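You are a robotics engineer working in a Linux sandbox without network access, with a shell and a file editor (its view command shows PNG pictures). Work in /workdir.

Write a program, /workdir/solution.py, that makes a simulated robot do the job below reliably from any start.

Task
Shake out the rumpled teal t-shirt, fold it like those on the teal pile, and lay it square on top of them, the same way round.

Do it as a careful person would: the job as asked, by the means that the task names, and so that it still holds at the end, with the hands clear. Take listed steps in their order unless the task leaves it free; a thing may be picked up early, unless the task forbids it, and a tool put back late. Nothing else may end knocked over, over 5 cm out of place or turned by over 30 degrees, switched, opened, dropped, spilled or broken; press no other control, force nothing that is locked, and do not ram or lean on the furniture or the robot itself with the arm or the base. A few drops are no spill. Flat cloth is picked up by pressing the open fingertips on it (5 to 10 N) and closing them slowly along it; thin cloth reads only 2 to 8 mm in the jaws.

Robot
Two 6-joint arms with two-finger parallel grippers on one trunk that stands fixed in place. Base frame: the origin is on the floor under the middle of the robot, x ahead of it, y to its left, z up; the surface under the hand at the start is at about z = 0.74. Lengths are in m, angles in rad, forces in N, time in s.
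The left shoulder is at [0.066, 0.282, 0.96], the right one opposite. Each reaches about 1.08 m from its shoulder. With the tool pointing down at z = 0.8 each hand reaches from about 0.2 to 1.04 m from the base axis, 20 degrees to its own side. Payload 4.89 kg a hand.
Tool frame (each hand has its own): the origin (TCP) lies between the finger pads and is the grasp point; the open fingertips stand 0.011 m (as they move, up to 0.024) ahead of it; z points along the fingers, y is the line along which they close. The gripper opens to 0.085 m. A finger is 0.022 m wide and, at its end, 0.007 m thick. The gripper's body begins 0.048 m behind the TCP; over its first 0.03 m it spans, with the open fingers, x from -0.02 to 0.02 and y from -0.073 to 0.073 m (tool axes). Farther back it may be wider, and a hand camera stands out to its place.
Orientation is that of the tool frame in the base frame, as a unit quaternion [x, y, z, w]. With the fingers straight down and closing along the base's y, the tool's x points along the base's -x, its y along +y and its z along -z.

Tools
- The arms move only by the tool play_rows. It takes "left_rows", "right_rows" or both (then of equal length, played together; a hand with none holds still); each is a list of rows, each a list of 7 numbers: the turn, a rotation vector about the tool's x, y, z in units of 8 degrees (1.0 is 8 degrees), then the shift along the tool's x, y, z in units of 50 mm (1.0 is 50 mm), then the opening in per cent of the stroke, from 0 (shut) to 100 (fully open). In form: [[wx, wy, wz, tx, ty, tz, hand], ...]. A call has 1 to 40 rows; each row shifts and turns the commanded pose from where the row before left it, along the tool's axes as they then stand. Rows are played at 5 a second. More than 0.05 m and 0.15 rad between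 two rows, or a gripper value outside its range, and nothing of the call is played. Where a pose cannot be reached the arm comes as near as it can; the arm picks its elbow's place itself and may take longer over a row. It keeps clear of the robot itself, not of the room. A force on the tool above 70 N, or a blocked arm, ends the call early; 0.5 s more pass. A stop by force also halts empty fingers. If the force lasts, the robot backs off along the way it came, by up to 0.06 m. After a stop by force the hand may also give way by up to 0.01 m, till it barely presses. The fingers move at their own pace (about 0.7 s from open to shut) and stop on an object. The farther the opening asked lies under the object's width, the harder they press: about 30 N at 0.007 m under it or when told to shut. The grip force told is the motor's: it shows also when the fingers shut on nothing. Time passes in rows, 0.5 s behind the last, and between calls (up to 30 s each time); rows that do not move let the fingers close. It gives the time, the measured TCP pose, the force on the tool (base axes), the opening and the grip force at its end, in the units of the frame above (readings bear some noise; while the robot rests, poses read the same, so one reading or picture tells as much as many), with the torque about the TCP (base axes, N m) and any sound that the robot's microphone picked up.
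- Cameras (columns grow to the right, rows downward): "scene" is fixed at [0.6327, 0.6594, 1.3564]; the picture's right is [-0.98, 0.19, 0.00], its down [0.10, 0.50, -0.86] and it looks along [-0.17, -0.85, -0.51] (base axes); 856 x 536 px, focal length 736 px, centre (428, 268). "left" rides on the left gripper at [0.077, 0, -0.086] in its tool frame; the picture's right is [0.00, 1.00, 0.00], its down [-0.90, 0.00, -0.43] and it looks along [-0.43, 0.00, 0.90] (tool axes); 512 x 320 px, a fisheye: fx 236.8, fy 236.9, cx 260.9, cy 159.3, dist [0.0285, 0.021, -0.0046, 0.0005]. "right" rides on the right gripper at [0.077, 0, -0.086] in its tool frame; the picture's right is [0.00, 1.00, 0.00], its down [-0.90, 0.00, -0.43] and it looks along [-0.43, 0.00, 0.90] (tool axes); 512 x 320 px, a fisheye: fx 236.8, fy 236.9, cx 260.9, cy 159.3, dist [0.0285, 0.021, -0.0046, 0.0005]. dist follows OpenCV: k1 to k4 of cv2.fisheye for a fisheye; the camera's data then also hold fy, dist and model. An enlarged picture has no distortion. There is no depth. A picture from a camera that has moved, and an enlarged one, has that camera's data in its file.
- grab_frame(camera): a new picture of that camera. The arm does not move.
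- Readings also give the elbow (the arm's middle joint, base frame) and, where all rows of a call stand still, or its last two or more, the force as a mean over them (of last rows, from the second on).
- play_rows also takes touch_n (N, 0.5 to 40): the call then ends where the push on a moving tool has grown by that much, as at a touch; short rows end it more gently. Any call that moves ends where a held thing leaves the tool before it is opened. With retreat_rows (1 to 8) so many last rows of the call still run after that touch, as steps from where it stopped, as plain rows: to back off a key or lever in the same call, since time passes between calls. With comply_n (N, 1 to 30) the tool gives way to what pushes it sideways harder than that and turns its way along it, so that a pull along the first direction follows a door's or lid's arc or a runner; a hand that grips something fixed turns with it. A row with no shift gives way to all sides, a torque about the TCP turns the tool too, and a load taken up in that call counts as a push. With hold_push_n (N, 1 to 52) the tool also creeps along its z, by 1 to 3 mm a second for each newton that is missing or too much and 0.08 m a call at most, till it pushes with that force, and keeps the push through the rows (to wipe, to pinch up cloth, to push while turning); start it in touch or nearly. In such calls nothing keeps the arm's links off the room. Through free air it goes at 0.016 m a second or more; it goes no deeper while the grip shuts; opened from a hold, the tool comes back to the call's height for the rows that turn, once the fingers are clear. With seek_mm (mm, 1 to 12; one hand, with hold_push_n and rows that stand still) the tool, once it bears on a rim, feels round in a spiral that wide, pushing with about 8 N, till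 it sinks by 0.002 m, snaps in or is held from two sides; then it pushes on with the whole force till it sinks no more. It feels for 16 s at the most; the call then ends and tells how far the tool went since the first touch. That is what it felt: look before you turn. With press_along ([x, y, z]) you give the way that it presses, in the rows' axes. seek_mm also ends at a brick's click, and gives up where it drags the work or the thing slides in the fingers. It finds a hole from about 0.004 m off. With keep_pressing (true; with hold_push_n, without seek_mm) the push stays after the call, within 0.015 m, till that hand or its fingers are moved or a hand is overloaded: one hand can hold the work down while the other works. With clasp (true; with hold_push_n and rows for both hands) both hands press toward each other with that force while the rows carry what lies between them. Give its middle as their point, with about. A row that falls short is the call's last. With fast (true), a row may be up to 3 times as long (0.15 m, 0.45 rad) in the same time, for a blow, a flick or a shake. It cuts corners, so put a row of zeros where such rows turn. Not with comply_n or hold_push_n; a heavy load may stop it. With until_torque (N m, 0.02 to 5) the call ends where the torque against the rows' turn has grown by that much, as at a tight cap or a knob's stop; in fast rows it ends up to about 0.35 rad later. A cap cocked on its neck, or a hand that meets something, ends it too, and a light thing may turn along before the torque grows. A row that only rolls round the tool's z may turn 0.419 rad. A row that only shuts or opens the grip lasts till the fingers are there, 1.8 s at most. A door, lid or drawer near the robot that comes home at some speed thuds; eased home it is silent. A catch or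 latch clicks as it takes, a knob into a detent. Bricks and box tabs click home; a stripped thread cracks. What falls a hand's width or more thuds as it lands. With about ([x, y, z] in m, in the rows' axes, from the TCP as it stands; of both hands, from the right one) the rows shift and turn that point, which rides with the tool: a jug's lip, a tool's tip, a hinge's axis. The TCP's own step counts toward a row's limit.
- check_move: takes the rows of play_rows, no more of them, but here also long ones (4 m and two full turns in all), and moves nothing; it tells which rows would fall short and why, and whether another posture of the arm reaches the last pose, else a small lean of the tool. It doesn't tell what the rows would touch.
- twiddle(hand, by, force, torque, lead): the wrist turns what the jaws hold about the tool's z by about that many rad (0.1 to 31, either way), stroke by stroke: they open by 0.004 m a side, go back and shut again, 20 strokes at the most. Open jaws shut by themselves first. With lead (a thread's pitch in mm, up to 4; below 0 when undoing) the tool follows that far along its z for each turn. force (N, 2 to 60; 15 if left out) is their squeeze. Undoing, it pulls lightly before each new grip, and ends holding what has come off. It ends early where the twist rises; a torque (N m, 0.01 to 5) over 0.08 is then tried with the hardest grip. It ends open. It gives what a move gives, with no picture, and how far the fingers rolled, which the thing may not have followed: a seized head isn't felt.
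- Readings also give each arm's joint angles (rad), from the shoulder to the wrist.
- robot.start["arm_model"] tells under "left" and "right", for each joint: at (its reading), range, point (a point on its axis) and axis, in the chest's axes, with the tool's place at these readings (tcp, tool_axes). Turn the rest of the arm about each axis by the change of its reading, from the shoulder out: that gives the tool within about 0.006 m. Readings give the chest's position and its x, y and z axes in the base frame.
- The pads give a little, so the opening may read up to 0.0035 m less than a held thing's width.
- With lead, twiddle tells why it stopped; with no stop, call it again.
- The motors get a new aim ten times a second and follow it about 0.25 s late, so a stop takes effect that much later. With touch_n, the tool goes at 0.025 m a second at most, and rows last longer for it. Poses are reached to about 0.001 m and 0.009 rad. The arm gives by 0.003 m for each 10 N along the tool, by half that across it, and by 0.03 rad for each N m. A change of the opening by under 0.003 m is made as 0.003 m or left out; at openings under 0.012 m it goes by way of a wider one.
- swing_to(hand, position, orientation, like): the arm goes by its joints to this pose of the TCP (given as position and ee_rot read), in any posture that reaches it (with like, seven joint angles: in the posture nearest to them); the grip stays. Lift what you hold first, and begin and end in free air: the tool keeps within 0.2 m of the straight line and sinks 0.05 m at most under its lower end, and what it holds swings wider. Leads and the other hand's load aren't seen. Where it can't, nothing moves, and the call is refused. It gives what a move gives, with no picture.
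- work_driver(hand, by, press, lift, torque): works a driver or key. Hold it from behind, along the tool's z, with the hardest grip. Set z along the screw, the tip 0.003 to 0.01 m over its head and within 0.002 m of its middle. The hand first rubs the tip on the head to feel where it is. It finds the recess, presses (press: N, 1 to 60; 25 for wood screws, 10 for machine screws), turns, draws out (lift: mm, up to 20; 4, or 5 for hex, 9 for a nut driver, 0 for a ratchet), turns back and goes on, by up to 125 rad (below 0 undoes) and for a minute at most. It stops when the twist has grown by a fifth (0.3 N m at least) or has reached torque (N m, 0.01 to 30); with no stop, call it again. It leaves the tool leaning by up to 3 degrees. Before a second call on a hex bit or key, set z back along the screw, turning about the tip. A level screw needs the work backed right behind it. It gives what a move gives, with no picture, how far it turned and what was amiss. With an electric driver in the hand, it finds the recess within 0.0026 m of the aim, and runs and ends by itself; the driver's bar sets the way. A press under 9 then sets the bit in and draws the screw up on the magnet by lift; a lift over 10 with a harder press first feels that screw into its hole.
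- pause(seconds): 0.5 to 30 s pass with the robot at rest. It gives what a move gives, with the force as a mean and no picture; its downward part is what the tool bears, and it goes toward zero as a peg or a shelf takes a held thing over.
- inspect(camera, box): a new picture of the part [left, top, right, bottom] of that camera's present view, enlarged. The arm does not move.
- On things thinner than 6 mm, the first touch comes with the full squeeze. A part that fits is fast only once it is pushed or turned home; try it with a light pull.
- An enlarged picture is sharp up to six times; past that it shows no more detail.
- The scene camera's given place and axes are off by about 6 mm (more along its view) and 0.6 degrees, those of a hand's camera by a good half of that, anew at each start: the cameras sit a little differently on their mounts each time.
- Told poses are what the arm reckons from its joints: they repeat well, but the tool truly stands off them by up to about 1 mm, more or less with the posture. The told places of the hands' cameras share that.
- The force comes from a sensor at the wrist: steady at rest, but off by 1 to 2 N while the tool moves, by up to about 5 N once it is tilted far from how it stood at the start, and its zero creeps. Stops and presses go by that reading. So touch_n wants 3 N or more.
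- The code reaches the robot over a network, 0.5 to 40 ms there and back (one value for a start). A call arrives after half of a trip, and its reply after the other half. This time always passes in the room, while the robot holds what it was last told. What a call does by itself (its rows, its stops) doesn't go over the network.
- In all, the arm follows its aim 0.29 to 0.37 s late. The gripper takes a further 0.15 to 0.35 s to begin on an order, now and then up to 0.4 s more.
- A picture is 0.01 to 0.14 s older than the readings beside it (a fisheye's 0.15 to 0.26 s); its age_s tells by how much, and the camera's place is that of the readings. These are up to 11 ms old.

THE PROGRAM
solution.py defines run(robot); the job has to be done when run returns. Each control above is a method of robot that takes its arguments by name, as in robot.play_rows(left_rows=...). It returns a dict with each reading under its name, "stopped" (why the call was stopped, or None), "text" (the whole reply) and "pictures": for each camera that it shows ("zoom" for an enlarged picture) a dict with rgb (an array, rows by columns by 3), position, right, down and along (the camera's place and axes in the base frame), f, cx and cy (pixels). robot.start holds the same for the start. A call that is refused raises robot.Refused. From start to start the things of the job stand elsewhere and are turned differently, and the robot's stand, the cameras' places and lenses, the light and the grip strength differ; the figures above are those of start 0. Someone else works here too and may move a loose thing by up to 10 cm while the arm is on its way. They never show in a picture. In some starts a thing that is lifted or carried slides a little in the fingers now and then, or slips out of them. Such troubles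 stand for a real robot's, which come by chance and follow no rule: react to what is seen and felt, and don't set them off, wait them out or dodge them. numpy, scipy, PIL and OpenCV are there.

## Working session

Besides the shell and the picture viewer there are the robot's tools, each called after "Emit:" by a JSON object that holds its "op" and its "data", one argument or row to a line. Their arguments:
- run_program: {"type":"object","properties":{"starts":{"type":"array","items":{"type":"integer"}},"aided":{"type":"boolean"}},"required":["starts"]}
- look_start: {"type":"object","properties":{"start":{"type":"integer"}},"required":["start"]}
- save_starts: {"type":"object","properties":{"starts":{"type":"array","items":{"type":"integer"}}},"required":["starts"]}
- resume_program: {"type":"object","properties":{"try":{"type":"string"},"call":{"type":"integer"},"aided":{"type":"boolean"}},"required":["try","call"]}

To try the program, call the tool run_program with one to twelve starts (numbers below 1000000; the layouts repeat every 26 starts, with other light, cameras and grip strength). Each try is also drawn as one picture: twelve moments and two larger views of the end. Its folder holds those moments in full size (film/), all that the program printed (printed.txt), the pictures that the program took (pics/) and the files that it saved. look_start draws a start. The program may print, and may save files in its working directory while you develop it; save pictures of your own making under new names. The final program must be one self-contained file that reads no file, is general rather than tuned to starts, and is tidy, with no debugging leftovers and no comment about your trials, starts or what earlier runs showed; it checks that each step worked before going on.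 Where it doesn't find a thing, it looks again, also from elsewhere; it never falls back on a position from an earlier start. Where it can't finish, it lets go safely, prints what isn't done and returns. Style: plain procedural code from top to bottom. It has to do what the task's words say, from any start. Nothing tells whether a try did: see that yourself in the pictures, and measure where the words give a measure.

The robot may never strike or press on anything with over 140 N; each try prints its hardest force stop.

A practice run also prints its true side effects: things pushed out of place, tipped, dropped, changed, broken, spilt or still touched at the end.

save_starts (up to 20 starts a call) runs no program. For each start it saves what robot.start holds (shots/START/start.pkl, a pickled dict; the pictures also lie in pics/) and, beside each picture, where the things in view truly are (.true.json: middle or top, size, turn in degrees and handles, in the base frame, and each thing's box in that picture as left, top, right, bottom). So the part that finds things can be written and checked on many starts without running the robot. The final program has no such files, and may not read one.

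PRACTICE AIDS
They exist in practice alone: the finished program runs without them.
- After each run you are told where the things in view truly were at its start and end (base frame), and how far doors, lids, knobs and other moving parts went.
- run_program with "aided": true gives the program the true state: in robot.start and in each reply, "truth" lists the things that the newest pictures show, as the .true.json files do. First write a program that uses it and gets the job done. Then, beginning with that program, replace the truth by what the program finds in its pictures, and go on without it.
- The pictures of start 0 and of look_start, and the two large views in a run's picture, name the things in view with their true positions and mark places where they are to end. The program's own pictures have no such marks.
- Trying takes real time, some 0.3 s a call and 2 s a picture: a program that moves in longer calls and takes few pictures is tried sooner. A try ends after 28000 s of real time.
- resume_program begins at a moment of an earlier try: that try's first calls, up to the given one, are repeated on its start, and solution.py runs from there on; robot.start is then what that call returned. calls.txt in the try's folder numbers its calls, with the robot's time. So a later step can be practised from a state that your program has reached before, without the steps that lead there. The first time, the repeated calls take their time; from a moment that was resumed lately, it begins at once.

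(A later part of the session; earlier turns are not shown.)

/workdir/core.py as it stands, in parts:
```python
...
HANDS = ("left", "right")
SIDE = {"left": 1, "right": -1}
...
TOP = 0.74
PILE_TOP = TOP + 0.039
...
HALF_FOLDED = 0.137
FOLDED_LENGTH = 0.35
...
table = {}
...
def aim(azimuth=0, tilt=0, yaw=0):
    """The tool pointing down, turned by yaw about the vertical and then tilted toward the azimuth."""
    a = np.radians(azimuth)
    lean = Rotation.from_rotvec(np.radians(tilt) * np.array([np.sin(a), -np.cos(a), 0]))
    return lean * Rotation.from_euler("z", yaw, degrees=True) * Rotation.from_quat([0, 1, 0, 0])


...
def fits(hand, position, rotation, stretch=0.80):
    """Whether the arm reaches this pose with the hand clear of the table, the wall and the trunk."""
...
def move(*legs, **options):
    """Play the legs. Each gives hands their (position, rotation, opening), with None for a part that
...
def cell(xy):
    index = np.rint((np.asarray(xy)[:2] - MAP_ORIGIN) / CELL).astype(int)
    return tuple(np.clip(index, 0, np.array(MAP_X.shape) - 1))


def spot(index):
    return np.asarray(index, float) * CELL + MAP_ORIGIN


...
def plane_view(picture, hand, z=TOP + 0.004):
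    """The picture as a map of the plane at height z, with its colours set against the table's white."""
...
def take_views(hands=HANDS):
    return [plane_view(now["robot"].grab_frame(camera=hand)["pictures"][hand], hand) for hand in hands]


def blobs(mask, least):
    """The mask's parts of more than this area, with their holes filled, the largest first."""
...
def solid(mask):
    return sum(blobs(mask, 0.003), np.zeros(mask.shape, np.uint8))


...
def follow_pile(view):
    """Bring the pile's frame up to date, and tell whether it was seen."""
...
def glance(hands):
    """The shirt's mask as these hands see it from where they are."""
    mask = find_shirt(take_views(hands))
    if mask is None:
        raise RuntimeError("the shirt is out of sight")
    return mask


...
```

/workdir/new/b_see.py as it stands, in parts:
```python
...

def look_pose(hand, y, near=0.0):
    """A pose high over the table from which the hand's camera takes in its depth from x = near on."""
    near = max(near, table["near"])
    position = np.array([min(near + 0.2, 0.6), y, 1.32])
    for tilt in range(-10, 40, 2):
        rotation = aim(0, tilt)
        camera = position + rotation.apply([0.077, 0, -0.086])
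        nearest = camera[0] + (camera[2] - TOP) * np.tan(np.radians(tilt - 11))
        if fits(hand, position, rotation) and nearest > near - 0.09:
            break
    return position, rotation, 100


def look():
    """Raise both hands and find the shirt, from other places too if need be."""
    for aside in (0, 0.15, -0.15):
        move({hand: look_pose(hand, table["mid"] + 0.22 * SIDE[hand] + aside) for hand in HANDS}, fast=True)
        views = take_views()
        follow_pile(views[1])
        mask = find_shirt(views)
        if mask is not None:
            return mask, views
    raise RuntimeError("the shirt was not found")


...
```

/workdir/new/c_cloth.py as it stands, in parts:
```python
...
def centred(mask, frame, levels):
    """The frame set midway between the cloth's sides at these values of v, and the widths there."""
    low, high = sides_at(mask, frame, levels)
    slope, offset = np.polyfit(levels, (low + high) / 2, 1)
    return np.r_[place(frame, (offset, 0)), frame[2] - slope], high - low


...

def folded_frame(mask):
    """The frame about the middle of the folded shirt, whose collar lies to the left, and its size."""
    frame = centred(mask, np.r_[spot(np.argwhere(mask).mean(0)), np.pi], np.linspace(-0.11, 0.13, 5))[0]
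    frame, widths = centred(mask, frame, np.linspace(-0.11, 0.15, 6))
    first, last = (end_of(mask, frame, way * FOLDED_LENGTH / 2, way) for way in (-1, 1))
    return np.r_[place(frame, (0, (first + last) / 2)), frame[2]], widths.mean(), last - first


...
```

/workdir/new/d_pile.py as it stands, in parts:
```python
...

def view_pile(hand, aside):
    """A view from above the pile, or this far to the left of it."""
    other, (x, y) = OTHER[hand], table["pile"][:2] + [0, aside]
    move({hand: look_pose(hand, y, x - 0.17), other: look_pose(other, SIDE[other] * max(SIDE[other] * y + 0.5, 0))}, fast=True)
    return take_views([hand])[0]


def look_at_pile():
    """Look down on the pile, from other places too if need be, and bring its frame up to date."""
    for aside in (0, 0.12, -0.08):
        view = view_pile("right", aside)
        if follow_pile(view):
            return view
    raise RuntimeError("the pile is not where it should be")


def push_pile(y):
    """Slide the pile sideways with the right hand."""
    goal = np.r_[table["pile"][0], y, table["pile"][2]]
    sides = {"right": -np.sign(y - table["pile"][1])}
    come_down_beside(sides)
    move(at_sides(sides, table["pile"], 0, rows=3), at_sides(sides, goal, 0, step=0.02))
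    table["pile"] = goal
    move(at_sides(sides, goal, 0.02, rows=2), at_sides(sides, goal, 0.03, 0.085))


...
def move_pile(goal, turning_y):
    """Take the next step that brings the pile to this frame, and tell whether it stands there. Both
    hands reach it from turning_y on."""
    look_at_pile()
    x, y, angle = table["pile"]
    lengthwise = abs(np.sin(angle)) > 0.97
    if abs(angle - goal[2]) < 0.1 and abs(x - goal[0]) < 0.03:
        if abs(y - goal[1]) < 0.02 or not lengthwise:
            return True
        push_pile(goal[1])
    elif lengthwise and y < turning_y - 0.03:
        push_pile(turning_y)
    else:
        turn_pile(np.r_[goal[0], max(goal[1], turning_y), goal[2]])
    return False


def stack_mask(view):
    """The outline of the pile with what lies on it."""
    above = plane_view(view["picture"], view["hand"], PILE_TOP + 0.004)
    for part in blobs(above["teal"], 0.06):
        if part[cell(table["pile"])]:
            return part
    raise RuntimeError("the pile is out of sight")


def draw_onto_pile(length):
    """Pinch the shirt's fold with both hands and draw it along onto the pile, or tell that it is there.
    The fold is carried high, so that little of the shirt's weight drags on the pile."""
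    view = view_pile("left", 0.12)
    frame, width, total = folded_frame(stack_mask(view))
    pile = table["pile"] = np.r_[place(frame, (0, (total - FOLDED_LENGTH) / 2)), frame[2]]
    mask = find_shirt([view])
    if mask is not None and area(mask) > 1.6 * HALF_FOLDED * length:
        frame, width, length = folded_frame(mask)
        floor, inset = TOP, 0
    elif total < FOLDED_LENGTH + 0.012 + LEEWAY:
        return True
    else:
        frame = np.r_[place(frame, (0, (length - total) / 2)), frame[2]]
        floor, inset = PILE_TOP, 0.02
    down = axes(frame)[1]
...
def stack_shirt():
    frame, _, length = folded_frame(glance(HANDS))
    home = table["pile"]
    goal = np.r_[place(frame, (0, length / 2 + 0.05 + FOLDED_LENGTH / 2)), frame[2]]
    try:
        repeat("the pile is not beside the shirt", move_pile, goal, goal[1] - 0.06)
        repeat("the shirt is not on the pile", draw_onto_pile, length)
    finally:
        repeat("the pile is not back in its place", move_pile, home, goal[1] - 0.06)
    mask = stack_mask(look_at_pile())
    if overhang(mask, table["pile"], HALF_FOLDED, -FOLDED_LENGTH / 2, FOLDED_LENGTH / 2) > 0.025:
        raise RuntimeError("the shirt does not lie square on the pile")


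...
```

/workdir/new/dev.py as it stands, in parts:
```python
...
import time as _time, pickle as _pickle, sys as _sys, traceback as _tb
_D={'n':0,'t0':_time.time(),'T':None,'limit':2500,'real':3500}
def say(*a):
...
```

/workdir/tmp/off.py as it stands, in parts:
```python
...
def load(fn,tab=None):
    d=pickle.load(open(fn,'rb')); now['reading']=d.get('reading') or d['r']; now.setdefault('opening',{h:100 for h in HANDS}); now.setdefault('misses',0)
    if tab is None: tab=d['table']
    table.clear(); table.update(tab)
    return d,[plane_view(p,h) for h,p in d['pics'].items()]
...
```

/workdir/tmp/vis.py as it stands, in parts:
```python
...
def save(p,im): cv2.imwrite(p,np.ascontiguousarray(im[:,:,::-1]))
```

View /workdir/runs/022_start35/film.png

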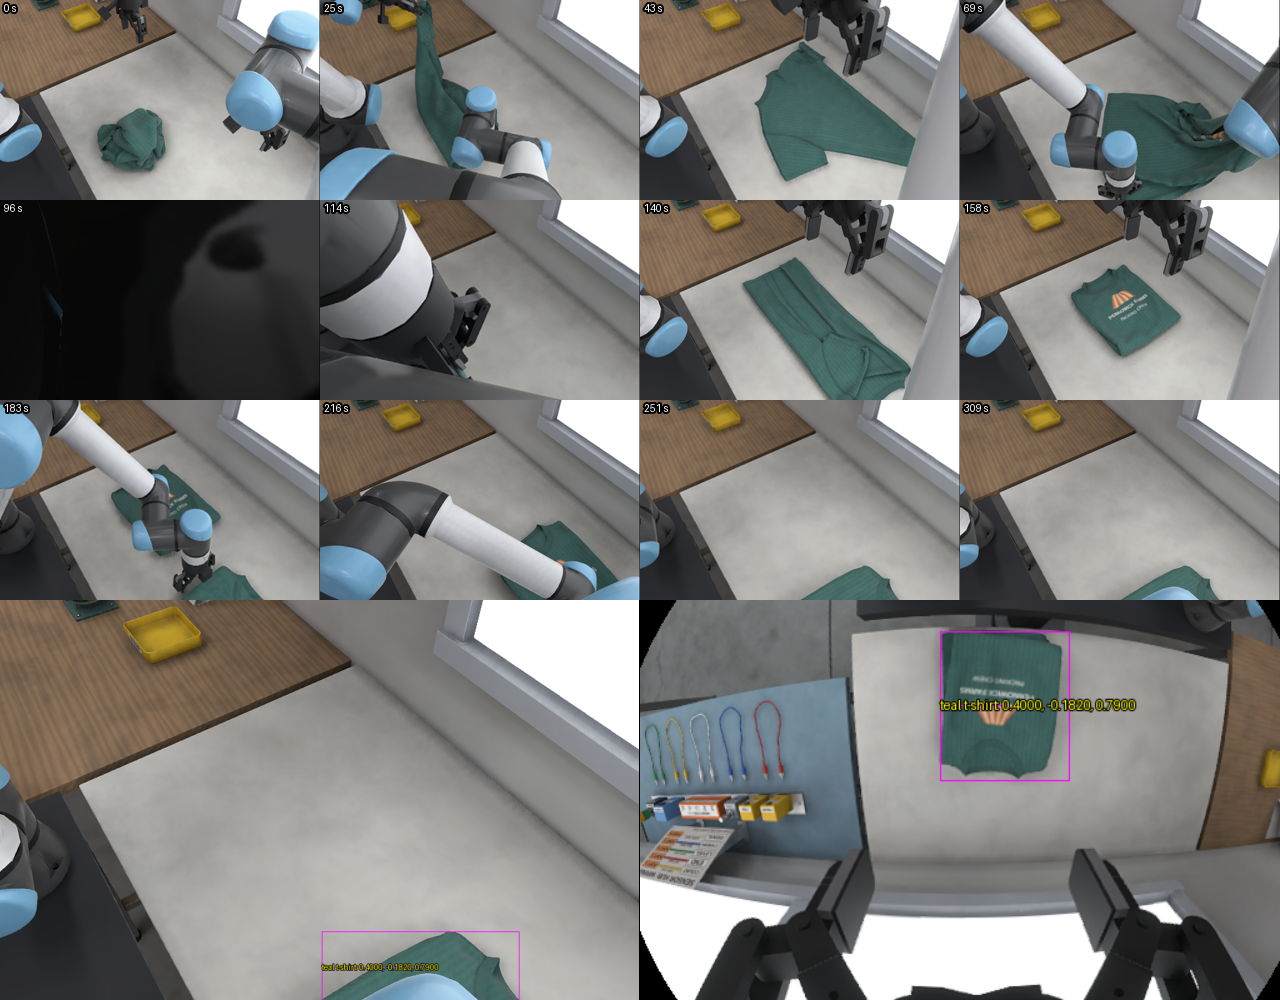

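```bash
cd /workdir; cat runs/022_start35/log.txt | cut -c1-230 | sed -n 150,215p; python3 - <<'E'
from PIL import Image, ImageDraw
import glob
fs=['114_left','115_right','152_right','155_left','163_left','165_right','167_right','184_right','186_right']
W=Image.new('RGB',(512*3,320*3))
for i,f in enumerate(fs):
    im=Image.open(f'runs/022_start35/pics/{f}.png').convert('RGB'); ImageDraw.Draw(im).text((5,5),f,fill='red'); W.paste(im,((i%3)*512,(i//3)*320))
W.save('tmp/m2.png')
E
```

```text
 71 clamp_pile<turn_pile[1] t=235.4 R627 | l [0.444, -0.057, 0.755] F[-5.6, 2.0, 1.2] w0.0853 | r [0.749, -0.156, 0.755] F[7.5, -1.2, -0.6] w0.0853
   clamp_pile -0.002
 72 turn_pile<move_pile[6] t=237.2 R655 | l [0.433, -0.019, 0.754] F[-4.9, 3.8, -1.1] w0.0853 | r [0.65, -0.253, 0.755] F[6.0, -1.8, -1.5] w0.0853
 73 clamp_pile<turn_pile[1] t=238.0 R668 | l [0.433, -0.02, 0.754] F[-5.3, 4.1, -1.5] w0.0853 | r [0.651, -0.254, 0.755] F[6.6, -3.4, -0.8] w0.0853
   clamp_pile -0.002
 74 turn_pile<move_pile[6] t=239.8 R692 | l [0.451, -0.01, 0.755] F[-3.4, 6.9, -2.3] w0.0853 | r [0.526, -0.322, 0.755] F[4.7, -5.5, -1.3] w0.0853
 75 clamp_pile<turn_pile[1] t=240.7 R701 | l [0.45, -0.01, 0.755] F[-4.2, 8.0, -2.5] w0.0853 | r [0.525, -0.322, 0.754] F[4.6, -6.7, -0.4] w0.0853
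   clamp_pile -0.002
 76 turn_pile<move_pile[8] t=243.1 R731 | l [0.479, -0.042, 0.756] F[0.0, 6.9, -1.6] w0.0853 | r [0.39, -0.352, 0.756] F[0.8, -5.6, -0.9] w0.0853
 77 turn_pile<move_pile[4] t=244.5 R746 | l [0.475, -0.017, 0.84] F[0.4, 0.3, -0.4] w0.0853 | r [0.392, -0.376, 0.841] F[0.8, 0.9, -0.3] w0.0853
 78 view_pile<look_at_pile[5] t=247.0 R751 | l [0.4, 0.303, 1.321] F[0.6, 0.5, 0.3] w0.0853 | r [0.462, -0.196, 1.32] F[-0.1, 1.2, -0.1] w0.0853
      T 79 [[0.515, -0.157, 0.788], [0.515, -0.257, 0.785], [0.491, -0.132, 0.794], [0.446, -0.193, 0.784]] [0.59, -0.204, 0.766] 0.3
   fit folded [ 0.427 -0.196  1.525] 0.49
 80 view_pile<look_at_pile[1] t=248.8 R755 | l [0.396, 0.422, 1.321] F[0.6, -0.2, -0.6] w0.0853 | r [0.464, -0.076, 1.32] F[0.2, 0.5, 0.2] w0.0853
      T 81 [[0.515, -0.157, 0.788], [0.515, -0.257, 0.785], [0.491, -0.132, 0.794], [0.446, -0.193, 0.784]] [0.59, -0.204, 0.766] 0.3
   fit folded [ 0.427 -0.191  1.51 ] 0.52
 82 view_pile<look_at_pile[2] t=250.8 R759 | l [0.399, 0.227, 1.319] F[0.5, -0.1, -0.2] w0.0853 | r [0.463, -0.275, 1.319] F[-0.2, 0.8, 0.6] w0.0853
      T 83 [[0.515, -0.157, 0.788], [0.515, -0.257, 0.785], [0.491, -0.132, 0.794], [0.446, -0.193, 0.784]] [0.59, -0.204, 0.766] 0.3
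   fit folded [ 0.426 -0.196  1.53 ] 0.48
!! move_pile the pile is not where it should be [('move_pile', 1063), ('look_at_pile', 1025)]
 84 let_go<repeat[2] t=252.8 R763 | l [0.399, 0.226, 1.318] F[0.3, 0.2, 0.1] w0.0853 | r [0.463, -0.276, 1.319] F[0.1, 0.9, 0.5] w0.0853
 85 let_go<repeat[4] t=254.2 R766 | l [0.398, 0.225, 1.318] F[0.3, -0.2, 0.1] w0.0853 | r [0.463, -0.276, 1.319] F[0.0, 0.8, 0.1] w0.0853
 86 let_go<repeat[3] t=255.5 R768 | l [0.398, 0.225, 1.388] F[0.4, 0.5, -0.5] w0.0853 | r [0.463, -0.276, 1.388] F[-0.1, 0.7, -0.2] w0.0853
 87 view_pile<look_at_pile[1] t=256.4 R769 | l [0.397, 0.306, 1.32] F[0.5, 0.7, -0.7] w0.0853 | r [0.464, -0.196, 1.321] F[0.0, 1.1, 0.5] w0.0853
      T 88 [[0.515, -0.157, 0.788], [0.515, -0.257, 0.785], [0.491, -0.132, 0.794], [0.446, -0.193, 0.784]] [0.59, -0.204, 0.766] 0.3
   fit folded [ 0.429 -0.193  1.52 ] 0.49
 89 view_pile<look_at_pile[1] t=258.3 R773 | l [0.398, 0.42, 1.322] F[0.5, 0.9, -0.1] w0.0853 | r [0.464, -0.079, 1.322] F[0.1, 1.1, -0.3] w0.0853
      T 90 [[0.515, -0.157, 0.788], [0.515, -0.257, 0.785], [0.491, -0.132, 0.794], [0.446, -0.193, 0.784]] [0.59, -0.204, 0.766] 0.3
   fit folded [ 0.426 -0.192  1.502] 0.52
 91 view_pile<look_at_pile[2] t=259.5 R776 | l [0.397, 0.223, 1.32] F[0.9, 0.4, -0.3] w0.0853 | r [0.463, -0.277, 1.32] F[-0.3, 0.2, -0.1] w0.0853
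      T 92 [[0.515, -0.157, 0.788], [0.515, -0.257, 0.785], [0.491, -0.132, 0.794], [0.446, -0.193, 0.784]] [0.59, -0.204, 0.766] 0.3
   fit folded [ 0.427 -0.204  1.533] 0.48
!! move_pile the pile is not where it should be [('move_pile', 1063), ('look_at_pile', 1025)]
 93 let_go<repeat[2] t=261.5 R780 | l [0.398, 0.226, 1.319] F[0.7, -0.2, -0.1] w0.0853 | r [0.464, -0.273, 1.32] F[-0.3, 0.7, -0.1] w0.0853
 94 let_go<repeat[4] t=263.0 R781 | l [0.398, 0.226, 1.319] F[0.5, -0.4, -0.5] w0.0853 | r [0.464, -0.273, 1.32] F[-0.6, 0.9, -0.1] w0.0853
 95 let_go<repeat[3] t=264.2 R782 | l [0.398, 0.226, 1.388] F[0.2, 0.6, -0.6] w0.0853 | r [0.464, -0.273, 1.389] F[-0.4, 0.4, 0.1] w0.0853
 96 view_pile<look_at_pile[1] t=265.8 R785 | l [0.399, 0.303, 1.32] F[0.4, 0.4, -0.1] w0.0853 | r [0.464, -0.196, 1.32] F[-0.1, 0.8, 0.0] w0.0853
      T 97 [[0.515, -0.157, 0.788], [0.515, -0.257, 0.785], [0.491, -0.132, 0.794], [0.446, -0.193, 0.784]] [0.59, -0.204, 0.766] 0.3
   fit folded [ 0.426 -0.198  1.528] 0.49
 98 view_pile<look_at_pile[1] t=267.7 R788 | l [0.396, 0.425, 1.32] F[0.8, -0.2, -0.2] w0.0853 | r [0.464, -0.075, 1.321] F[-0.1, 0.8, -0.2] w0.0853
      T 99 [[0.515, -0.157, 0.788], [0.515, -0.257, 0.785], [0.491, -0.132, 0.794], [0.446, -0.193, 0.784]] [0.59, -0.204, 0.766] 0.3
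   fit folded [ 0.426 -0.196  1.518] 0.53
100 view_pile<look_at_pile[2] t=269.7 R791 | l [0.398, 0.226, 1.32] F[1.0, 0.2, -0.1] w0.0853 | r [0.464, -0.276, 1.319] F[-0.4, 0.5, 0.1] w0.0853
      T 101 [[0.515, -0.157, 0.788], [0.515, -0.257, 0.785], [0.491, -0.132, 0.794], [0.446, -0.193, 0.784]] [0.59, -0.204, 0.766] 0.3
   fit folded [ 0.427 -0.198  1.529] 0.48
!! move_pile the pile is not where it should be [('move_pile', 1063), ('look_at_pile', 1025)]
102 let_go<repeat[2] t=271.7 R794 | l [0.397, 0.224, 1.32] F[0.4, 0.7, -0.1] w0.0853 | r [0.464, -0.277, 1.318] F[-0.1, 0.5, -0.1] w0.0853
103 let_go<repeat[4] t=273.1 R796 | l [0.397, 0.224, 1.32] F[0.6, 0.5, -0.1] w0.0853 | r [0.464, -0.277, 1.318] F[-0.1, 0.6, 0.1] w0.0853
104 let_go<repeat[3] t=274.3 R797 | l [0.397, 0.224, 1.39] F[0.5, 0.6, -0.2] w0.0853 | r [0.464, -0.277, 1.388] F[-0.4, 0.6, -0.2] w0.0853
105 view_pile<look_at_pile[1] t=276.0 R799 | l [0.398, 0.302, 1.321] F[1.0, 0.4, -0.3] w0.0853 | r [0.464, -0.197, 1.32] F[-0.4, 0.9, 0.0] w0.0853
      T 106 [[0.515, -0.157, 0.788], [0.515, -0.257, 0.785], [0.491, -0.132, 0.794], [0.446, -0.193, 0.784]] [0.59, -0.204, 0.766] 0.3
   fit folded [ 0.427 -0.194  1.512] 0.48
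107 view_pile<look_at_pile[1] t=277.8 R803 | l [0.397, 0.423, 1.32] F[1.1, 0.5, 0.0] w0.0853 | r [0.463, -0.076, 1.319] F[0.0, 1.1, 0.0] w0.0853
      T 108 [[0.515, -0.157, 0.788], [0.515, -0.257, 0.785], [0.491, -0.132, 0.794], [0.446, -0.193, 0.784]] [0.59, -0.204, 0.766] 0.3
   fit folded [ 0.426 -0.191  1.507] 0.52
109 view_pile<look_at_pile[2] t=279.8 R807 | l [0.4, 0.227, 1.319] F[0.6, -0.2, -0.1] w0.0853 | r [0.463, -0.276, 1.319] F[-0.1, 0.6, 0.4] w0.0853
      T 110 [[0.515, -0.157, 0.788], [0.515, -0.257, 0.785], [0.491, -0.132, 0.794], [0.446, -0.193, 0.784]] [0.59, -0.204, 0.766] 0.3
   fit folded [ 0.426 -0.197  1.53 ] 0.49
!! move_pile the pile is not where it should be [('move_pile', 1063), ('look_at_pile', 1025)]
111 let_go<repeat[2] t=281.8 R811 | l [0.399, 0.226, 1.319] F[1.1, -0.3, -0.2] w0.0853 | r [0.463, -0.275, 1.319] F[-0.2, 0.6, 0.4] w0.0853
112 let_go<repeat[4] t=283.2 R812 | l [0.399, 0.226, 1.319] F[1.1, 0.0, -0.1] w0.0853 | r [0.463, -0.275, 1.319] F[-0.2, 0.3, 0.4] w0.0853
113 let_go<repeat[3] t=284.4 R814 | l [0.398, 0.226, 1.389] F[0.6, 0.9, -0.1] w0.0853 | r [0.464, -0.275, 1.389] F[-0.3, 0.9, -0.1] w0.0853
114 view_pile<look_at_pile[1] t=286.2 R816 | l [0.398, 0.305, 1.32] F[0.6, 0.5, -0.3] w0.0853 | r [0.464, -0.195, 1.32] F[-0.3, 0.7, 0.4] w0.0853
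      T 115 [[0.515, -0.157, 0.788], [0.515, -0.257, 0.785], [0.491, -0.132, 0.794], [0.446, -0.193, 0.784]] [0.59, -0.204, 0.766] 0.3
   fit folded [ 0.427 -0.196  1.525] 0.49
116 view_pile<look_at_pile[1] t=288.0 R819 | l [0.398, 0.421, 1.321] F[0.6, 0.7, 0.2] w0.0853 | r [0.463, -0.075, 1.32] F[-0.1, 0.7, 0.0] w0.0853
```

View /workdir/tmp/m2.png

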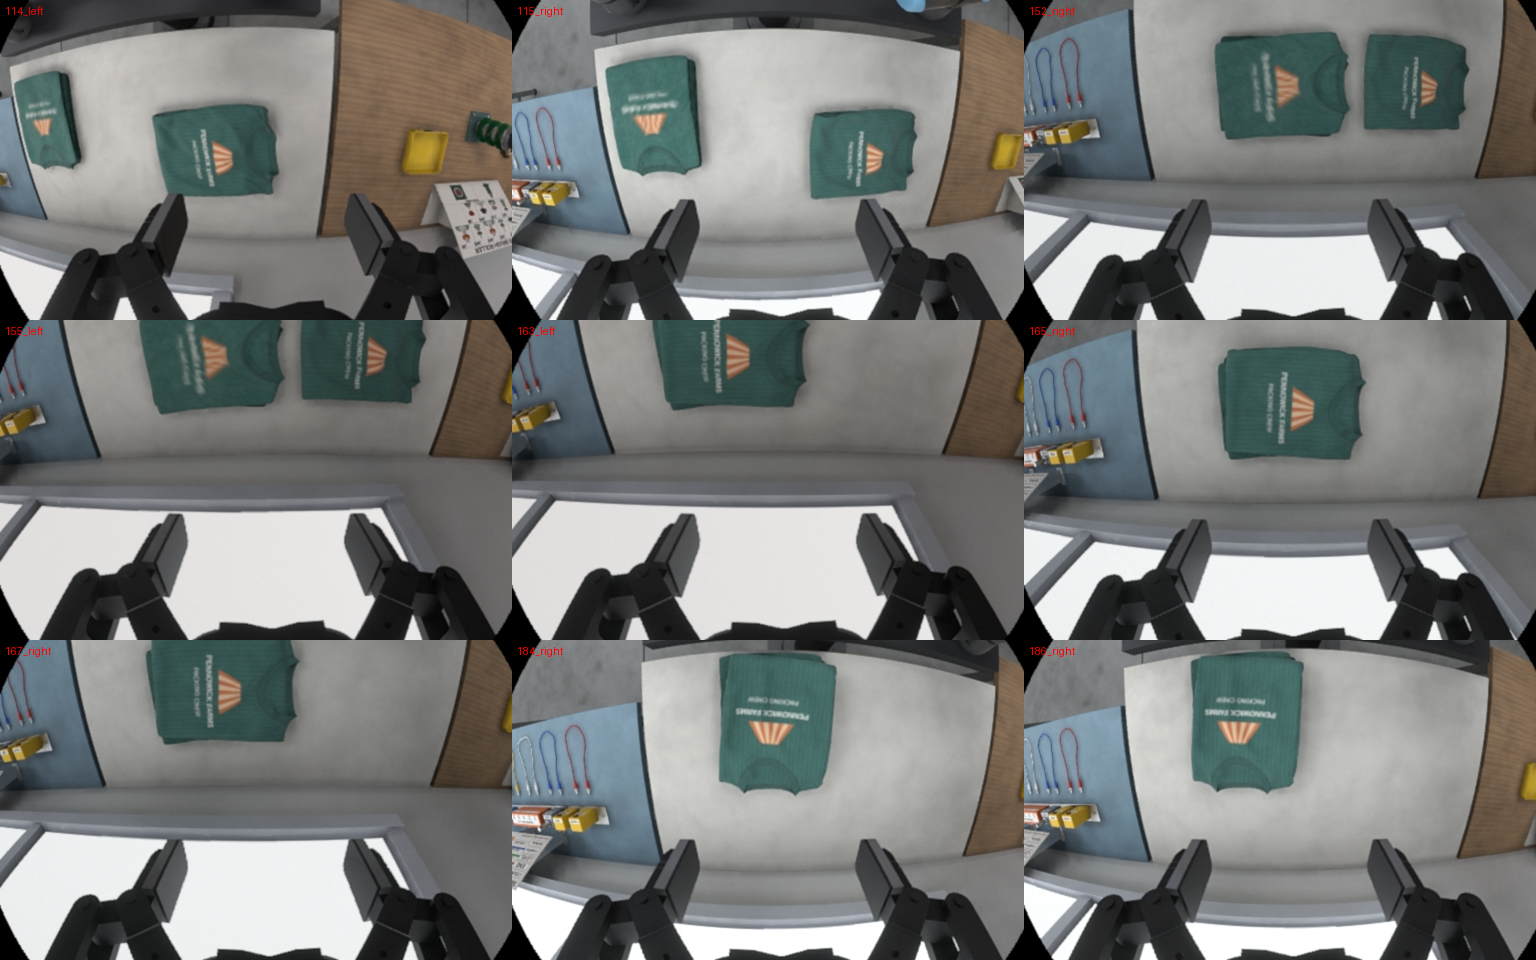

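```bash
cd /workdir; cp -r new old022; python3 - <<'E'
import re
p='new/b_see.py'; s=open(p).read()
old=s[s.index('def look_pose'):s.index('def look():')]
new='''def look_pose(hand, y, near=0.0):
    """A pose high over the table from which the hand's camera takes in its depth from x = near on."""
    near = max(near, table["near"])
    for x in np.arange(min(near + 0.2, 0.6), 0.25, -0.03):
        position = np.array([x, y, 1.32])
        for tilt in range(-10, 40, 2):
            rotation = aim(0, tilt)
            camera = position + rotation.apply([0.077, 0, -0.086])
            nearest = camera[0] + (camera[2] - TOP) * np.tan(np.radians(tilt - 11))
            if near - 0.09 < nearest < near - 0.02 and fits(hand, position, rotation):
                return position, rotation, 100
    raise RuntimeError("a place to look from is out of reach")


'''
s=s.replace(old,new); open(p,'w').write(s)
E
cat tmp/off.py; cat tmp/mock.py; cat mk.sh
```

```text
"""offline helpers: load a look pickle (old or new format) into core's state"""
import pickle,sys,glob,os,time
exec(open('/workdir/core.py').read())
def load(fn,tab=None):
    d=pickle.load(open(fn,'rb')); now['reading']=d.get('reading') or d['r']; now.setdefault('opening',{h:100 for h in HANDS}); now.setdefault('misses',0)
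    if tab is None: tab=d['table']
    table.clear(); table.update(tab)
    return d,[plane_view(p,h) for h,p in d['pics'].items()]
def old_survey(rundir):
    fn=sorted(glob.glob(rundir+'/*_look.pkl'))[0]
    d=pickle.load(open(fn,'rb')); now['reading']=d.get('reading') or d['r']
    class R:
        def grab_frame(s,camera): return {'pictures':d['pics']}
    now['robot']=R(); g=globals(); mv=g['move']; g['move']=lambda *a,**k:None
    try: survey()
    finally: g['move']=mv
    return dict(table),d
def tile(d,views,scale=0.8,name='',dy=0.0,marks=True):
    acc=0;n=0
    for v in views:
        c=np.exp(-((MAP_Y-v['picture']['position'][1])/0.2)**2*0.5)+1e-6; wt=v['seen']*c**3; acc=acc+v['rgb']*wt[...,None]; n=n+wt
    im=np.uint8(np.clip(255*(0.85*acc/(n[...,None]+1e-30))**0.75,0,255)).copy()
    if d.get('T') and marks:
        for k,q in enumerate(d['T']['own_corners']+[d['T']['neck']]):
            cv2.circle(im,tuple(int(a) for a in cell(q)[::-1]),4,[(255,0,0),(255,120,0),(0,0,255),(0,160,255),(255,0,255)][k],-1 if q[2]<0.78 else 1)
    return im
def crop(im,scale,name='',dy=0.0,w=440):
    i0,j0=cell((table['near']-0.1,table['mid']-0.55+dy)); im=im[max(i0,0):i0+320,max(j0,0):j0+w][::-1,::-1]
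    o=np.zeros((320,w,3),np.uint8); o[-im.shape[0]:,-im.shape[1]:]=im
    o=cv2.resize(o,None,fx=scale,fy=scale,interpolation=cv2.INTER_AREA); cv2.putText(o,name,(2,14),0,0.5,(255,0,0),1)
    return o
def dots(im,pts,col,r=1):
    for p in pts: cv2.circle(im,tuple(int(a) for a in cell(p)[::-1]),r,col,-1)
def sheet(ts,c,out='/workdir/tmp/m1.png'):
    ts=ts+[ts[0]*0]*(-len(ts)%c)
    cv2.imwrite(out,np.vstack([np.hstack(ts[i:i+c]) for i in range(0,len(ts),c)])[:,:,::-1])
import sys,os,pickle
src=open('/workdir/solution.py').read(); DIR='/tmp/mock/'+(sys.argv[1] if len(sys.argv)>1 else 'x').replace(':','_'); os.makedirs(DIR,exist_ok=True); os.chdir(DIR)
exec(src); _D['mock']=True; _D['limit']=300
World={}
class Mock:
    class Refused(Exception): pass
    def __init__(s):
        s.p={h:np.array([0.55,0.3*SIDE[h],1.08]) for h in HANDS}; s.R={h:aim() for h in HANDS}; s.g={h:100 for h in HANDS}; s.t=0; s.start=s.reply(); s.bad=[]
    def reply(s):
        r=dict(clock=round(s.t,1),stopped=None,text='clock',pictures={h:dict(position=s.p[h]+s.R[h].apply([0.077,0,-0.086])) for h in HANDS})
        for h in HANDS: r.update({h+'_position':s.p[h].tolist(),h+'_ee_rot':s.R[h].as_quat().tolist(),h+'_width':max(0.004,s.g[h]*0.00085),h+'_grasp_force':0,h+'_wrist_force':[0,0,0]})
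        return r
    def play_rows(s,fast=False,**kw):
        n=max(len(kw.get(h+'_rows',[])) for h in HANDS); who=_who2()
        if kw.get('touch_n')==4: n=int(n*0.6)
        for i in range(n):
            for h in HANDS:
                if h+'_rows' not in kw: continue
                row=np.array(kw[h+'_rows'][i]); k=3 if fast else 1
                assert np.linalg.norm(row[3:6])*0.05<=0.05*k+1e-9 and np.linalg.norm(row[:3])*np.radians(8)<=0.15*k+1e-9 and 0<=row[6]<=100,row
                s.p[h]=s.p[h]+s.R[h].apply(row[3:6]*0.05); s.R[h]=s.R[h]*Rotation.from_rotvec(row[:3]*np.radians(8)); s.g[h]=row[6]
                ch,q=joints(h,s.p[h],s.R[h]); d=np.linalg.norm(ch[3]-shoulder_of(h))
                body=s.p[h]+s.R[h].apply([[0,0,-0.06],[0,0,-0.3],[0.04,0,-0.086]])
                rim=s.p[h]+s.R[h].apply([[0.11, 0.025, -0.065], [0.11, -0.025, -0.065], [0, 0.07, -0.05],[0, -0.07, -0.05], [-0.08, 0, -0.13]])
                why=[w for w,b in (('far',d>0.817),('near',d<0.17),('sing',q<0.2),('wall',body[:,0].max()>World['E']+0.58),('rim',rim[:,2].min()<TOP+0.004)) if b]
                if why: s.bad.append((who+str(_D['n']+1),h[0],why[0],np.round(s.p[h],2).tolist(),round(float(d),3),round(float(q),2)))
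            g=arm_gap(*[skeleton(h,s.p[h],s.R[h]) for h in HANDS])
            if g<0.135: s.bad.append((who+str(_D['n']+1),'gap',round(g,3)))
        s.t+=0.2*n+0.5; r=s.reply()
        if kw.get('touch_n')==4: r['stopped']='touch'
        if who.startswith('clamp'):
            s.k=getattr(s,'k',0)+1
            if s.k%2==0: r['left_wrist_force']=r['right_wrist_force']=[6,0,0]
        return r
    def grab_frame(s,camera): return s.reply()
    def pause(s,seconds): s.t+=seconds; return s.reply()
def _who2():
    f=sys._getframe(2); names=[]
    while f and len(names)<2:
        if f.f_code.co_name not in ('move','wrapper','call'): names.append(f.f_code.co_name)
        f=f.f_back
    return '<'.join(names)
def plane_view(picture,hand,z=0):
    E,mid=World['E'],World['mid']; teal=np.zeros(MAP_X.shape,np.uint8)
    pile=table['pile'] if table.get('pile') is not None else np.r_[E+0.251,mid-0.565,np.pi/2]
    polys=[place(pile,folded_pattern())]+([World['poly']] if World['poly'] is not None else [])
    for poly in polys: cv2.fillPoly(teal,[np.int32([cell(p)[::-1] for p in poly])],1)
    rgb=np.ones(MAP_X.shape+(3,),np.float32); rgb[MAP_X<E]=0.4; rgb[MAP_Y>mid+0.42]=(0.7,0.5,0.3); rgb[teal>0]=(0.2,0.4,0.35)
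    orange=np.zeros(MAP_X.shape,bool)
    for c in [pile[:2]]+([np.mean(World['poly'],0)] if World['up'] else []):
        k=np.hypot(MAP_X-c[0],MAP_Y-c[1])<0.035; rgb[k]=(0.9,0.6,0.4); teal[k]=0; orange|=k
    return dict(picture=picture,hand=hand,seen=np.ones(MAP_X.shape,bool),rgb=rgb,teal=teal>0,pale=teal==0,orange=orange,weight=np.ones(MAP_X.shape,np.float32))
def put(poly,up=False): World.update(poly=None if poly is None else np.array(poly),up=up)
OPEN=pattern(OPEN_SIDE,OPEN_SIDE)
def after_corners(out,hand):
    side=World['side']; x1=fingertips('left')[0]; mid=World['mid']
    A=np.array([0.228,0.66])*[-side,1]; C=np.array([0.365,0.161])*[side,1]
    d=(A-C)*side; f=np.r_[0,0,np.pi/2-np.arctan2(d[1],d[0])]; f[:2]=np.array([x1,mid])-place(f,(A+C)/2)
    q=place(f,resample(OPEN,0.01)[0]); put(q[q[:,0]<x1+0.01]); World['st']='diag'
def before_glance(hands):
    if World['st']=='collar':
        f=World['f']; f[1]=min(f[1],fingertips('left')[1]+0.165-LENGTH); put(place(f,pattern(FOLDED_SIDE,FOLDED_SIDE))); World['st']='x'
    if len(hands)==1:
        g=fingertips(OTHER[hands[0]])
        if World['st']=='sh':
            hx=max(World['E']+0.07,0.36); y=g[1]+0.36
            put([[hx,y-0.22],[hx,y+0.22],[hx+0.3,y+0.2],[g[0],g[1]]])
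        else:
            s=-SIDE[hands[0]]; put([[g[0],g[1]-0.48*s],[g[0]+0.1,g[1]-0.2*s],[g[0],g[1]],[g[0]-0.1,g[1]-0.2*s]])
def after_lay(out,span,y,drop,end,yaws):
    World['lay']=(y+span/2,y-span/2,end)
def after_sh(out,*a):
    yl,yr,end=World['lay']; World['st']='flat'; put(place(np.r_[end-0.2,yl-0.655,0],OPEN),World['side']>0)
def after_turn(out,mask,match,offset):
    yl,yr,end=World['lay']; f=np.r_[end+0.005-offset,yl-0.66,0]
    put(place(f,pattern(OPEN_SIDE,[(offset-0.01,0.031),(offset-0.01,LENGTH)])),not World['up'])
def after_side(out,mask,match):
    f=match.copy(); f[0]=min(f[0],np.clip(0.48,table['near']+0.03,table['near']+0.22)+HALF_FOLDED); World['f']=f
    put(place(f,pattern(FOLDED_SIDE,FOLDED_SIDE)))
def after_collar(out,mask,match):
    g=(fingertips('left')+fingertips('right'))/2; World['f']=f=np.r_[g[0],g[1]+0.04-FOLDED_LENGTH/2,np.pi]; put(place(f,folded_pattern()),True)
_wrap('spread_by_corners',after=after_corners); _wrap('glance',before=before_glance); _wrap('lay_away',after=after_lay)
_wrap('spread_by_shoulders',before=lambda *a:World.update(st='sh'),after=after_sh); _wrap('turn_over',after=after_turn)
_wrap('fold_near_side',after=after_side); _wrap('fold_collar_over',before=lambda *a:World.update(st='collar'),after=after_collar); _wrap('draw_onto_pile',after=lambda *a:put(None))
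def trial(E,mid,side):
    table.clear(); World.update(E=E,mid=mid,side=side,st='heap'); c=np.array([E+0.25,mid-0.06]); put(c+[[-.1,-.1],[.1,-.1],[.12,.1],[-.13,.12]])
    if os.path.exists('log.txt'): os.remove('log.txt')
    m=Mock(); run(m); log=open('log.txt').read(); os.rename('log.txt',f'log_{E}_{mid}_{side}.txt')
    print(E,mid,side,'t',round(m.t),'calls',_D['n'],' '.join(l.split()[1][:11] for l in log.split('\n') if l.startswith('==')))
    for l in sorted(set(l for l in log.split('\n') if l.startswith('!!'))): print('    ',l)
    seen={}
    for b in m.bad: seen.setdefault(b[:3] if b[1]!='gap' else b[:2],[]).append(b)
    for k,v in seen.items(): print('    ',len(v),min(v,key=lambda b:b[2]) if k[1]=='gap' else v[len(v)//2])
ALL=[(0.44,0.12),(0.44,-0.17),(0.54,0.03),(0.49,0.19),(0.29,-0.02),(0.19,0.17),(0.44,-0.02),(0.44,0.03),(0.49,-0.02),(0.49,0.08),(0.39,-0.02),(0.39,0.03),(0.39,0.08),(0.34,0.03),(0.34,0.08),(0.29,0.08)]
if __name__=='__main__':
    for E,mid in eval('ALL['+(sys.argv[1] if len(sys.argv)>1 else ':6')+']'):
        trial(E,mid,1 if round(E*100+mid*100)%2 else -1)
cd /workdir/new; cat a_base.py b_see.py c_cloth.py d_pile.py > ../core.py; cat ../core.py dev.py $1 > ../solution.py; cd ..; python3 -c "import solution"; wc -l core.py
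```

```bash
cd /workdir; python3 - <<'E'
p='new/d_pile.py'; s=open(p).read()
old=s[s.index('def look_at_pile'):s.index('def push_pile')]
new='''def stack_mask(view):
    """The outline of the pile with what lies on it."""
    above = plane_view(view["picture"], view["hand"], PILE_TOP)
    for part in blobs(solid(view["teal"]) & solid(above["teal"]), 0.06):
        if part[cell(table["pile"])]:
            return part
    raise RuntimeError("the pile is out of sight")


def look_at_pile():
    """Look down on the pile, from other places too if need be, and bring its frame up to date."""
    for aside in (0, 0.12, -0.08):
        view = view_pile("right", aside)
        seen = follow_pile(view)
        with suppress(RuntimeError):
            frame, width, length = folded_frame(stack_mask(view), table["pile"][2])
            if -0.015 < width - 2 * HALF_FOLDED < 0.05 and -0.015 < length - FOLDED_LENGTH < 0.06:
                table["pile"], seen = frame, True
        if seen:
            return view
    raise RuntimeError("the pile is not where it should be")


'''
s=s.replace(old,new)
i=s.rindex('def stack_mask'); j=s.index('def draw_onto_pile')
s=s[:i]+s[j:]
s=s.replace('''    frame, _, length = folded_frame(glance(HANDS))
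    home = table["pile"]
''','''    frame, _, length = folded_frame(glance(HANDS))
    look_at_pile()
    home = table["pile"]
''')
s=s.replace('abs(x - goal[0]) < 0.03:','abs(x - goal[0]) < 0.022:').replace('abs(y - goal[1]) < 0.02 or','abs(y - goal[1]) < 0.012 or')
open(p,'w').write(s)
p='new/c_cloth.py'; s=open(p).read()
s=s.replace('''def folded_frame(mask):
    """The frame about the middle of the folded shirt, whose collar lies to the left, and its size."""
    frame = centred(mask, np.r_[spot(np.argwhere(mask).mean(0)), np.pi], np.linspace(-0.11, 0.13, 5))[0]''','''def folded_frame(mask, angle=np.pi):
    """The frame about the middle of a folded shirt that lies at about this angle, and its size."""
    frame = centred(mask, np.r_[spot(np.argwhere(mask).mean(0)), angle], np.linspace(-0.11, 0.13, 5))[0]''')
open(p,'w').write(s)
E
sh mk.sh; cat > tmp/t30.py <<'E'
exec(open('/workdir/tmp/off.py').read())
def old(hand, y, near=0.0):
    near = max(near, table["near"])
    position = np.array([min(near + 0.2, 0.6), y, 1.32])
    for tilt in range(-10, 40, 2):
        rotation = aim(0, tilt)
        camera = position + rotation.apply([0.077, 0, -0.086])
        nearest = camera[0] + (camera[2] - TOP) * np.tan(np.radians(tilt - 11))
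        if fits(hand, position, rotation) and nearest > near - 0.09:
            break
    return position, rotation, 100
def desc(f,*a):
    try: p,r,_=f(*a)
    except RuntimeError: return ' FAIL '
    z=r.apply([0,0,1]); return '%.2f/%3d'%(p[0],np.degrees(np.arcsin(z[0])))
for E in (0.19,0.29,0.44,0.54):
    table.update(near=E,far=E+0.7)
    for near in (0,max(E+0.0,0.38)):
        print(E,near)
        for f in (old,look_pose): print('   ',' '.join(desc(f,'left',y,near) for y in np.arange(-0.4,0.81,0.1)))
for n in (20,28,49,52,59,61,63,79,81,83):
    d,v=load('/workdir/runs/022_start35/%03d_look.pkl'%n)
    print(n,np.round(table['pile'],3),end=' ')
    try:
        f,w,l=folded_frame(stack_mask(v[0]),table['pile'][2]); print(np.round(f,3),round(w,3),round(l,3))
    except RuntimeError as e: print(e)
E
python3 tmp/t30.py
```

```text
1186 core.py
0.19 0
    0.39/ 38 0.39/ 38 0.39/ 18 0.39/ -6 0.39/ -6 0.39/ -6 0.39/ -6 0.39/ -6 0.39/ -6 0.39/ -6 0.39/ -6 0.39/ -6 0.39/ -6
     FAIL   FAIL  0.27/  6 0.39/ -6 0.39/ -6 0.39/ -6 0.39/ -6 0.39/ -6 0.39/ -6 0.39/ -6 0.39/ -6 0.39/ -6 0.39/ -6
0.19 0.38
    0.58/ 38 0.58/ 38 0.58/ 38 0.58/ 20 0.58/  6 0.58/ -4 0.58/ -6 0.58/ -6 0.58/ -6 0.58/ -6 0.58/ -6 0.58/ -6 0.58/  2
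     FAIL   FAIL  0.37/ 16 0.46/  4 0.52/ -2 0.58/ -4 0.58/ -6 0.58/ -6 0.58/ -6 0.58/ -6 0.58/ -6 0.58/ -6 0.55/ -4
0.29 0
    0.49/ 38 0.49/ 38 0.49/ 29 0.49/  8 0.49/ -6 0.49/ -6 0.49/ -6 0.49/ -6 0.49/ -6 0.49/ -6 0.49/ -6 0.49/ -6 0.49/ -6
     FAIL   FAIL  0.31/ 10 0.43/  0 0.49/ -6 0.49/ -6 0.49/ -6 0.49/ -6 0.49/ -6 0.49/ -6 0.49/ -6 0.49/ -6 0.49/ -6
0.29 0.38
    0.58/ 38 0.58/ 38 0.58/ 38 0.58/ 20 0.58/  6 0.58/ -4 0.58/ -6 0.58/ -6 0.58/ -6 0.58/ -6 0.58/ -6 0.58/ -6 0.58/  2
     FAIL   FAIL  0.37/ 16 0.46/  4 0.52/ -2 0.58/ -4 0.58/ -6 0.58/ -6 0.58/ -6 0.58/ -6 0.58/ -6 0.58/ -6 0.55/ -4
0.44 0
    0.60/ 38 0.60/ 38 0.60/ 38 0.60/ 24 0.60/ 10 0.60/ -2 0.60/ -2 0.60/ -2 0.60/ -2 0.60/ -2 0.60/ -2 0.60/ -2 0.60/  4
     FAIL   FAIL  0.39/ 18 0.48/  8 0.57/  4 0.60/ -2 0.60/ -2 0.60/ -2 0.60/ -2 0.60/ -2 0.60/ -2 0.60/ -2 0.57/  0
0.44 0.44
    0.60/ 38 0.60/ 38 0.60/ 38 0.60/ 24 0.60/ 10 0.60/ -2 0.60/ -2 0.60/ -2 0.60/ -2 0.60/ -2 0.60/ -2 0.60/ -2 0.60/  4
     FAIL   FAIL  0.39/ 18 0.48/  8 0.57/  4 0.60/ -2 0.60/ -2 0.60/ -2 0.60/ -2 0.60/ -2 0.60/ -2 0.60/ -2 0.57/  0
0.54 0
    0.60/ 38 0.60/ 38 0.60/ 38 0.60/ 24 0.60/ 10 0.60/  6 0.60/  6 0.60/  6 0.60/  6 0.60/  6 0.60/  6 0.60/  6 0.60/  6
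     FAIL   FAIL  0.45/ 24 0.54/ 16 0.60/ 10 0.60/  6 0.60/  6 0.60/  6 0.60/  6 0.60/  6 0.60/  6 0.60/  6 0.60/  6
0.54 0.54
    0.60/ 38 0.60/ 38 0.60/ 38 0.60/ 24 0.60/ 10 0.60/  6 0.60/  6 0.60/  6 0.60/  6 0.60/  6 0.60/  6 0.60/  6 0.60/  6
     FAIL   FAIL  0.45/ 24 0.54/ 16 0.60/ 10 0.60/  6 0.60/  6 0.60/  6 0.60/  6 0.60/  6 0.60/  6 0.60/  6 0.60/  6
20 [ 0.434 -0.398  1.587] [ 0.436 -0.384  1.592] 0.268 0.341
28 [ 0.44  -0.196  1.585] [ 0.434 -0.197  1.621] 0.267 0.341
49 [ 0.591 -0.136  3.213] [ 0.576 -0.146  3.195] 0.273 0.346
52 [ 0.577 -0.142  3.193] [ 0.606 -0.144  3.107] 0.231 0.332
59 [ 0.605 -0.134  3.096] [ 0.612 -0.134  3.094] 0.226 0.362
61 [ 0.611 -0.137  3.092] [ 0.581 -0.123  3.142] 0.293 0.375
63 [ 0.611 -0.137  3.092] [ 0.595 -0.129  3.105] 0.267 0.367
79 [ 0.434 -0.196  1.587] [ 0.406 -0.187  1.529] 0.296 0.37
81 [ 0.434 -0.196  1.587] [ 0.408 -0.19   1.522] 0.293 0.375
83 [ 0.434 -0.196  1.587] [ 0.404 -0.185  1.533] 0.297 0.369
```

```bash
cd /workdir; python3 - <<'E'
p='new/d_pile.py'; s=open(p).read()
old=s[s.index('def view_pile'):s.index('def stack_mask')]
new='''def view_pile(aside):
    """A view from above the pile, or this far to the left of it."""
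    x, y = table["pile"][:2] + [0, aside]
    hand, other = HANDS if y > 0.1 else HANDS[::-1]
    move({hand: look_pose(hand, y, x - 0.17), other: look_pose(other, SIDE[other] * max(SIDE[other] * y + 0.5, 0))}, fast=True)
    return take_views([hand])[0]


'''
s=s.replace(old,new).replace('view_pile("right", aside)','view_pile(aside)').replace('view_pile("left", 0.12)','view_pile(0.14)')
s=s.replace('if -0.015 < width - 2 * HALF_FOLDED < 0.05 and -0.015 < length - FOLDED_LENGTH < 0.06:','if abs(width - 2 * HALF_FOLDED - 0.015) < 0.035 and abs(length - FOLDED_LENGTH - 0.02) < 0.04:')
open(p,'w').write(s)
E
sh mk.sh; (python3 tmp/mock.py 0:2 & python3 tmp/mock.py 2:4 & python3 tmp/mock.py 4:6; wait) 2>&1 | cut -c1-250; nproc
```

```text
1187 core.py
0.44 0.12 -1 t 194 calls 140 spread_by_c spread_by_s turn_over turn_over fold_near_s fold_collar push_pile turn_pile draw_onto_p draw_onto_p turn_pile push_pile
0.44 -0.17 1 t 186 calls 131 spread_by_c spread_by_s turn_over fold_near_s fold_collar push_pile turn_pile draw_onto_p draw_onto_p turn_pile push_pile
0.54 0.03 1 t 180 calls 131 spread_by_c spread_by_s turn_over fold_near_s fold_collar push_pile turn_pile draw_onto_p draw_onto_p turn_pile push_pile
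     1 ('release<fold_collar_over64', 'r', 'far', [0.82, 0.29, 0.86], 0.82, 0.89)
0.49 0.19 -1 t 192 calls 140 spread_by_c spread_by_s turn_over turn_over fold_near_s fold_collar push_pile turn_pile draw_onto_p draw_onto_p turn_pile push_pile
0.29 -0.02 1 t 182 calls 131 spread_by_c spread_by_s turn_over fold_near_s fold_collar push_pile turn_pile draw_onto_p draw_onto_p turn_pile push_pile
     1 ('release<fold_collar_over64', 'r', 'far', [0.73, 0.37, 0.87], 0.821, 0.99)
0.19 0.17 -1 t 192 calls 140 spread_by_c spread_by_s turn_over turn_over fold_near_s fold_collar push_pile turn_pile draw_onto_p draw_onto_p turn_pile push_pile
2
```

```bash
cd /workdir; sed -i "s/'real':3500/'real':3900/" new/dev.py; sh mk.sh; ls shots | tr '\n' ' '; ls runs | tr '\n' ' '; python3 - <<'E'
import json,glob
for n in range(26):
    fs=glob.glob(f'shots/{n}/pics/*.true.json'); things={}
    for f in fs:
        t=json.load(open(f)); t=t if isinstance(t,list) else t.get('things',t)
        for x in t: things[x.get('name')]=x
    o=[]
    for k,x in things.items():
        if 'teal' in k or 'pile' in k: o.append((k[:14],[round(a,2) for a in (x.get('middle') or x.get('top'))][:2],x.get('turn')))
    print(n,o)
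E
```

```text
1187 core.py
0 1 10 11 12 13 14 15 16 17 18 19 2 20 21 22 23 24 25 3 4 5 6 7 8 9 003_start6 004_start6 005_start10 005_start12 005_start14 005_start6 006_start1 006_start10 006_start13 006_start14 006_start17 006_start19 006_start20 006_start22 006_start25 006_start3 006_start6 006_start9 007_start13 007_start17 007_start22 007_start3 007_start6 007_start9 008_start0 008_start13 008_start17 008_start22 008_start3 008_start6 009_start0 009_start13 009_start17 009_start22 009_start3 009_start6 010_start13 011_start13 012_start13 013_start6 014_start13 015_start13 016_start6 017_start13 018_start13 019_start0 019_start13 019_start17 019_start22 019_start3 019_start9 020_start0 020_start13 020_start17 020_start22 020_start3 020_start9 021_start26 021_start29 021_start35 021_start39 021_start43 021_start48 022_start35 Traceback (most recent call last):
  File "<stdin>", line 9, in <module>
TypeError: 'NoneType' object is not iterable
```

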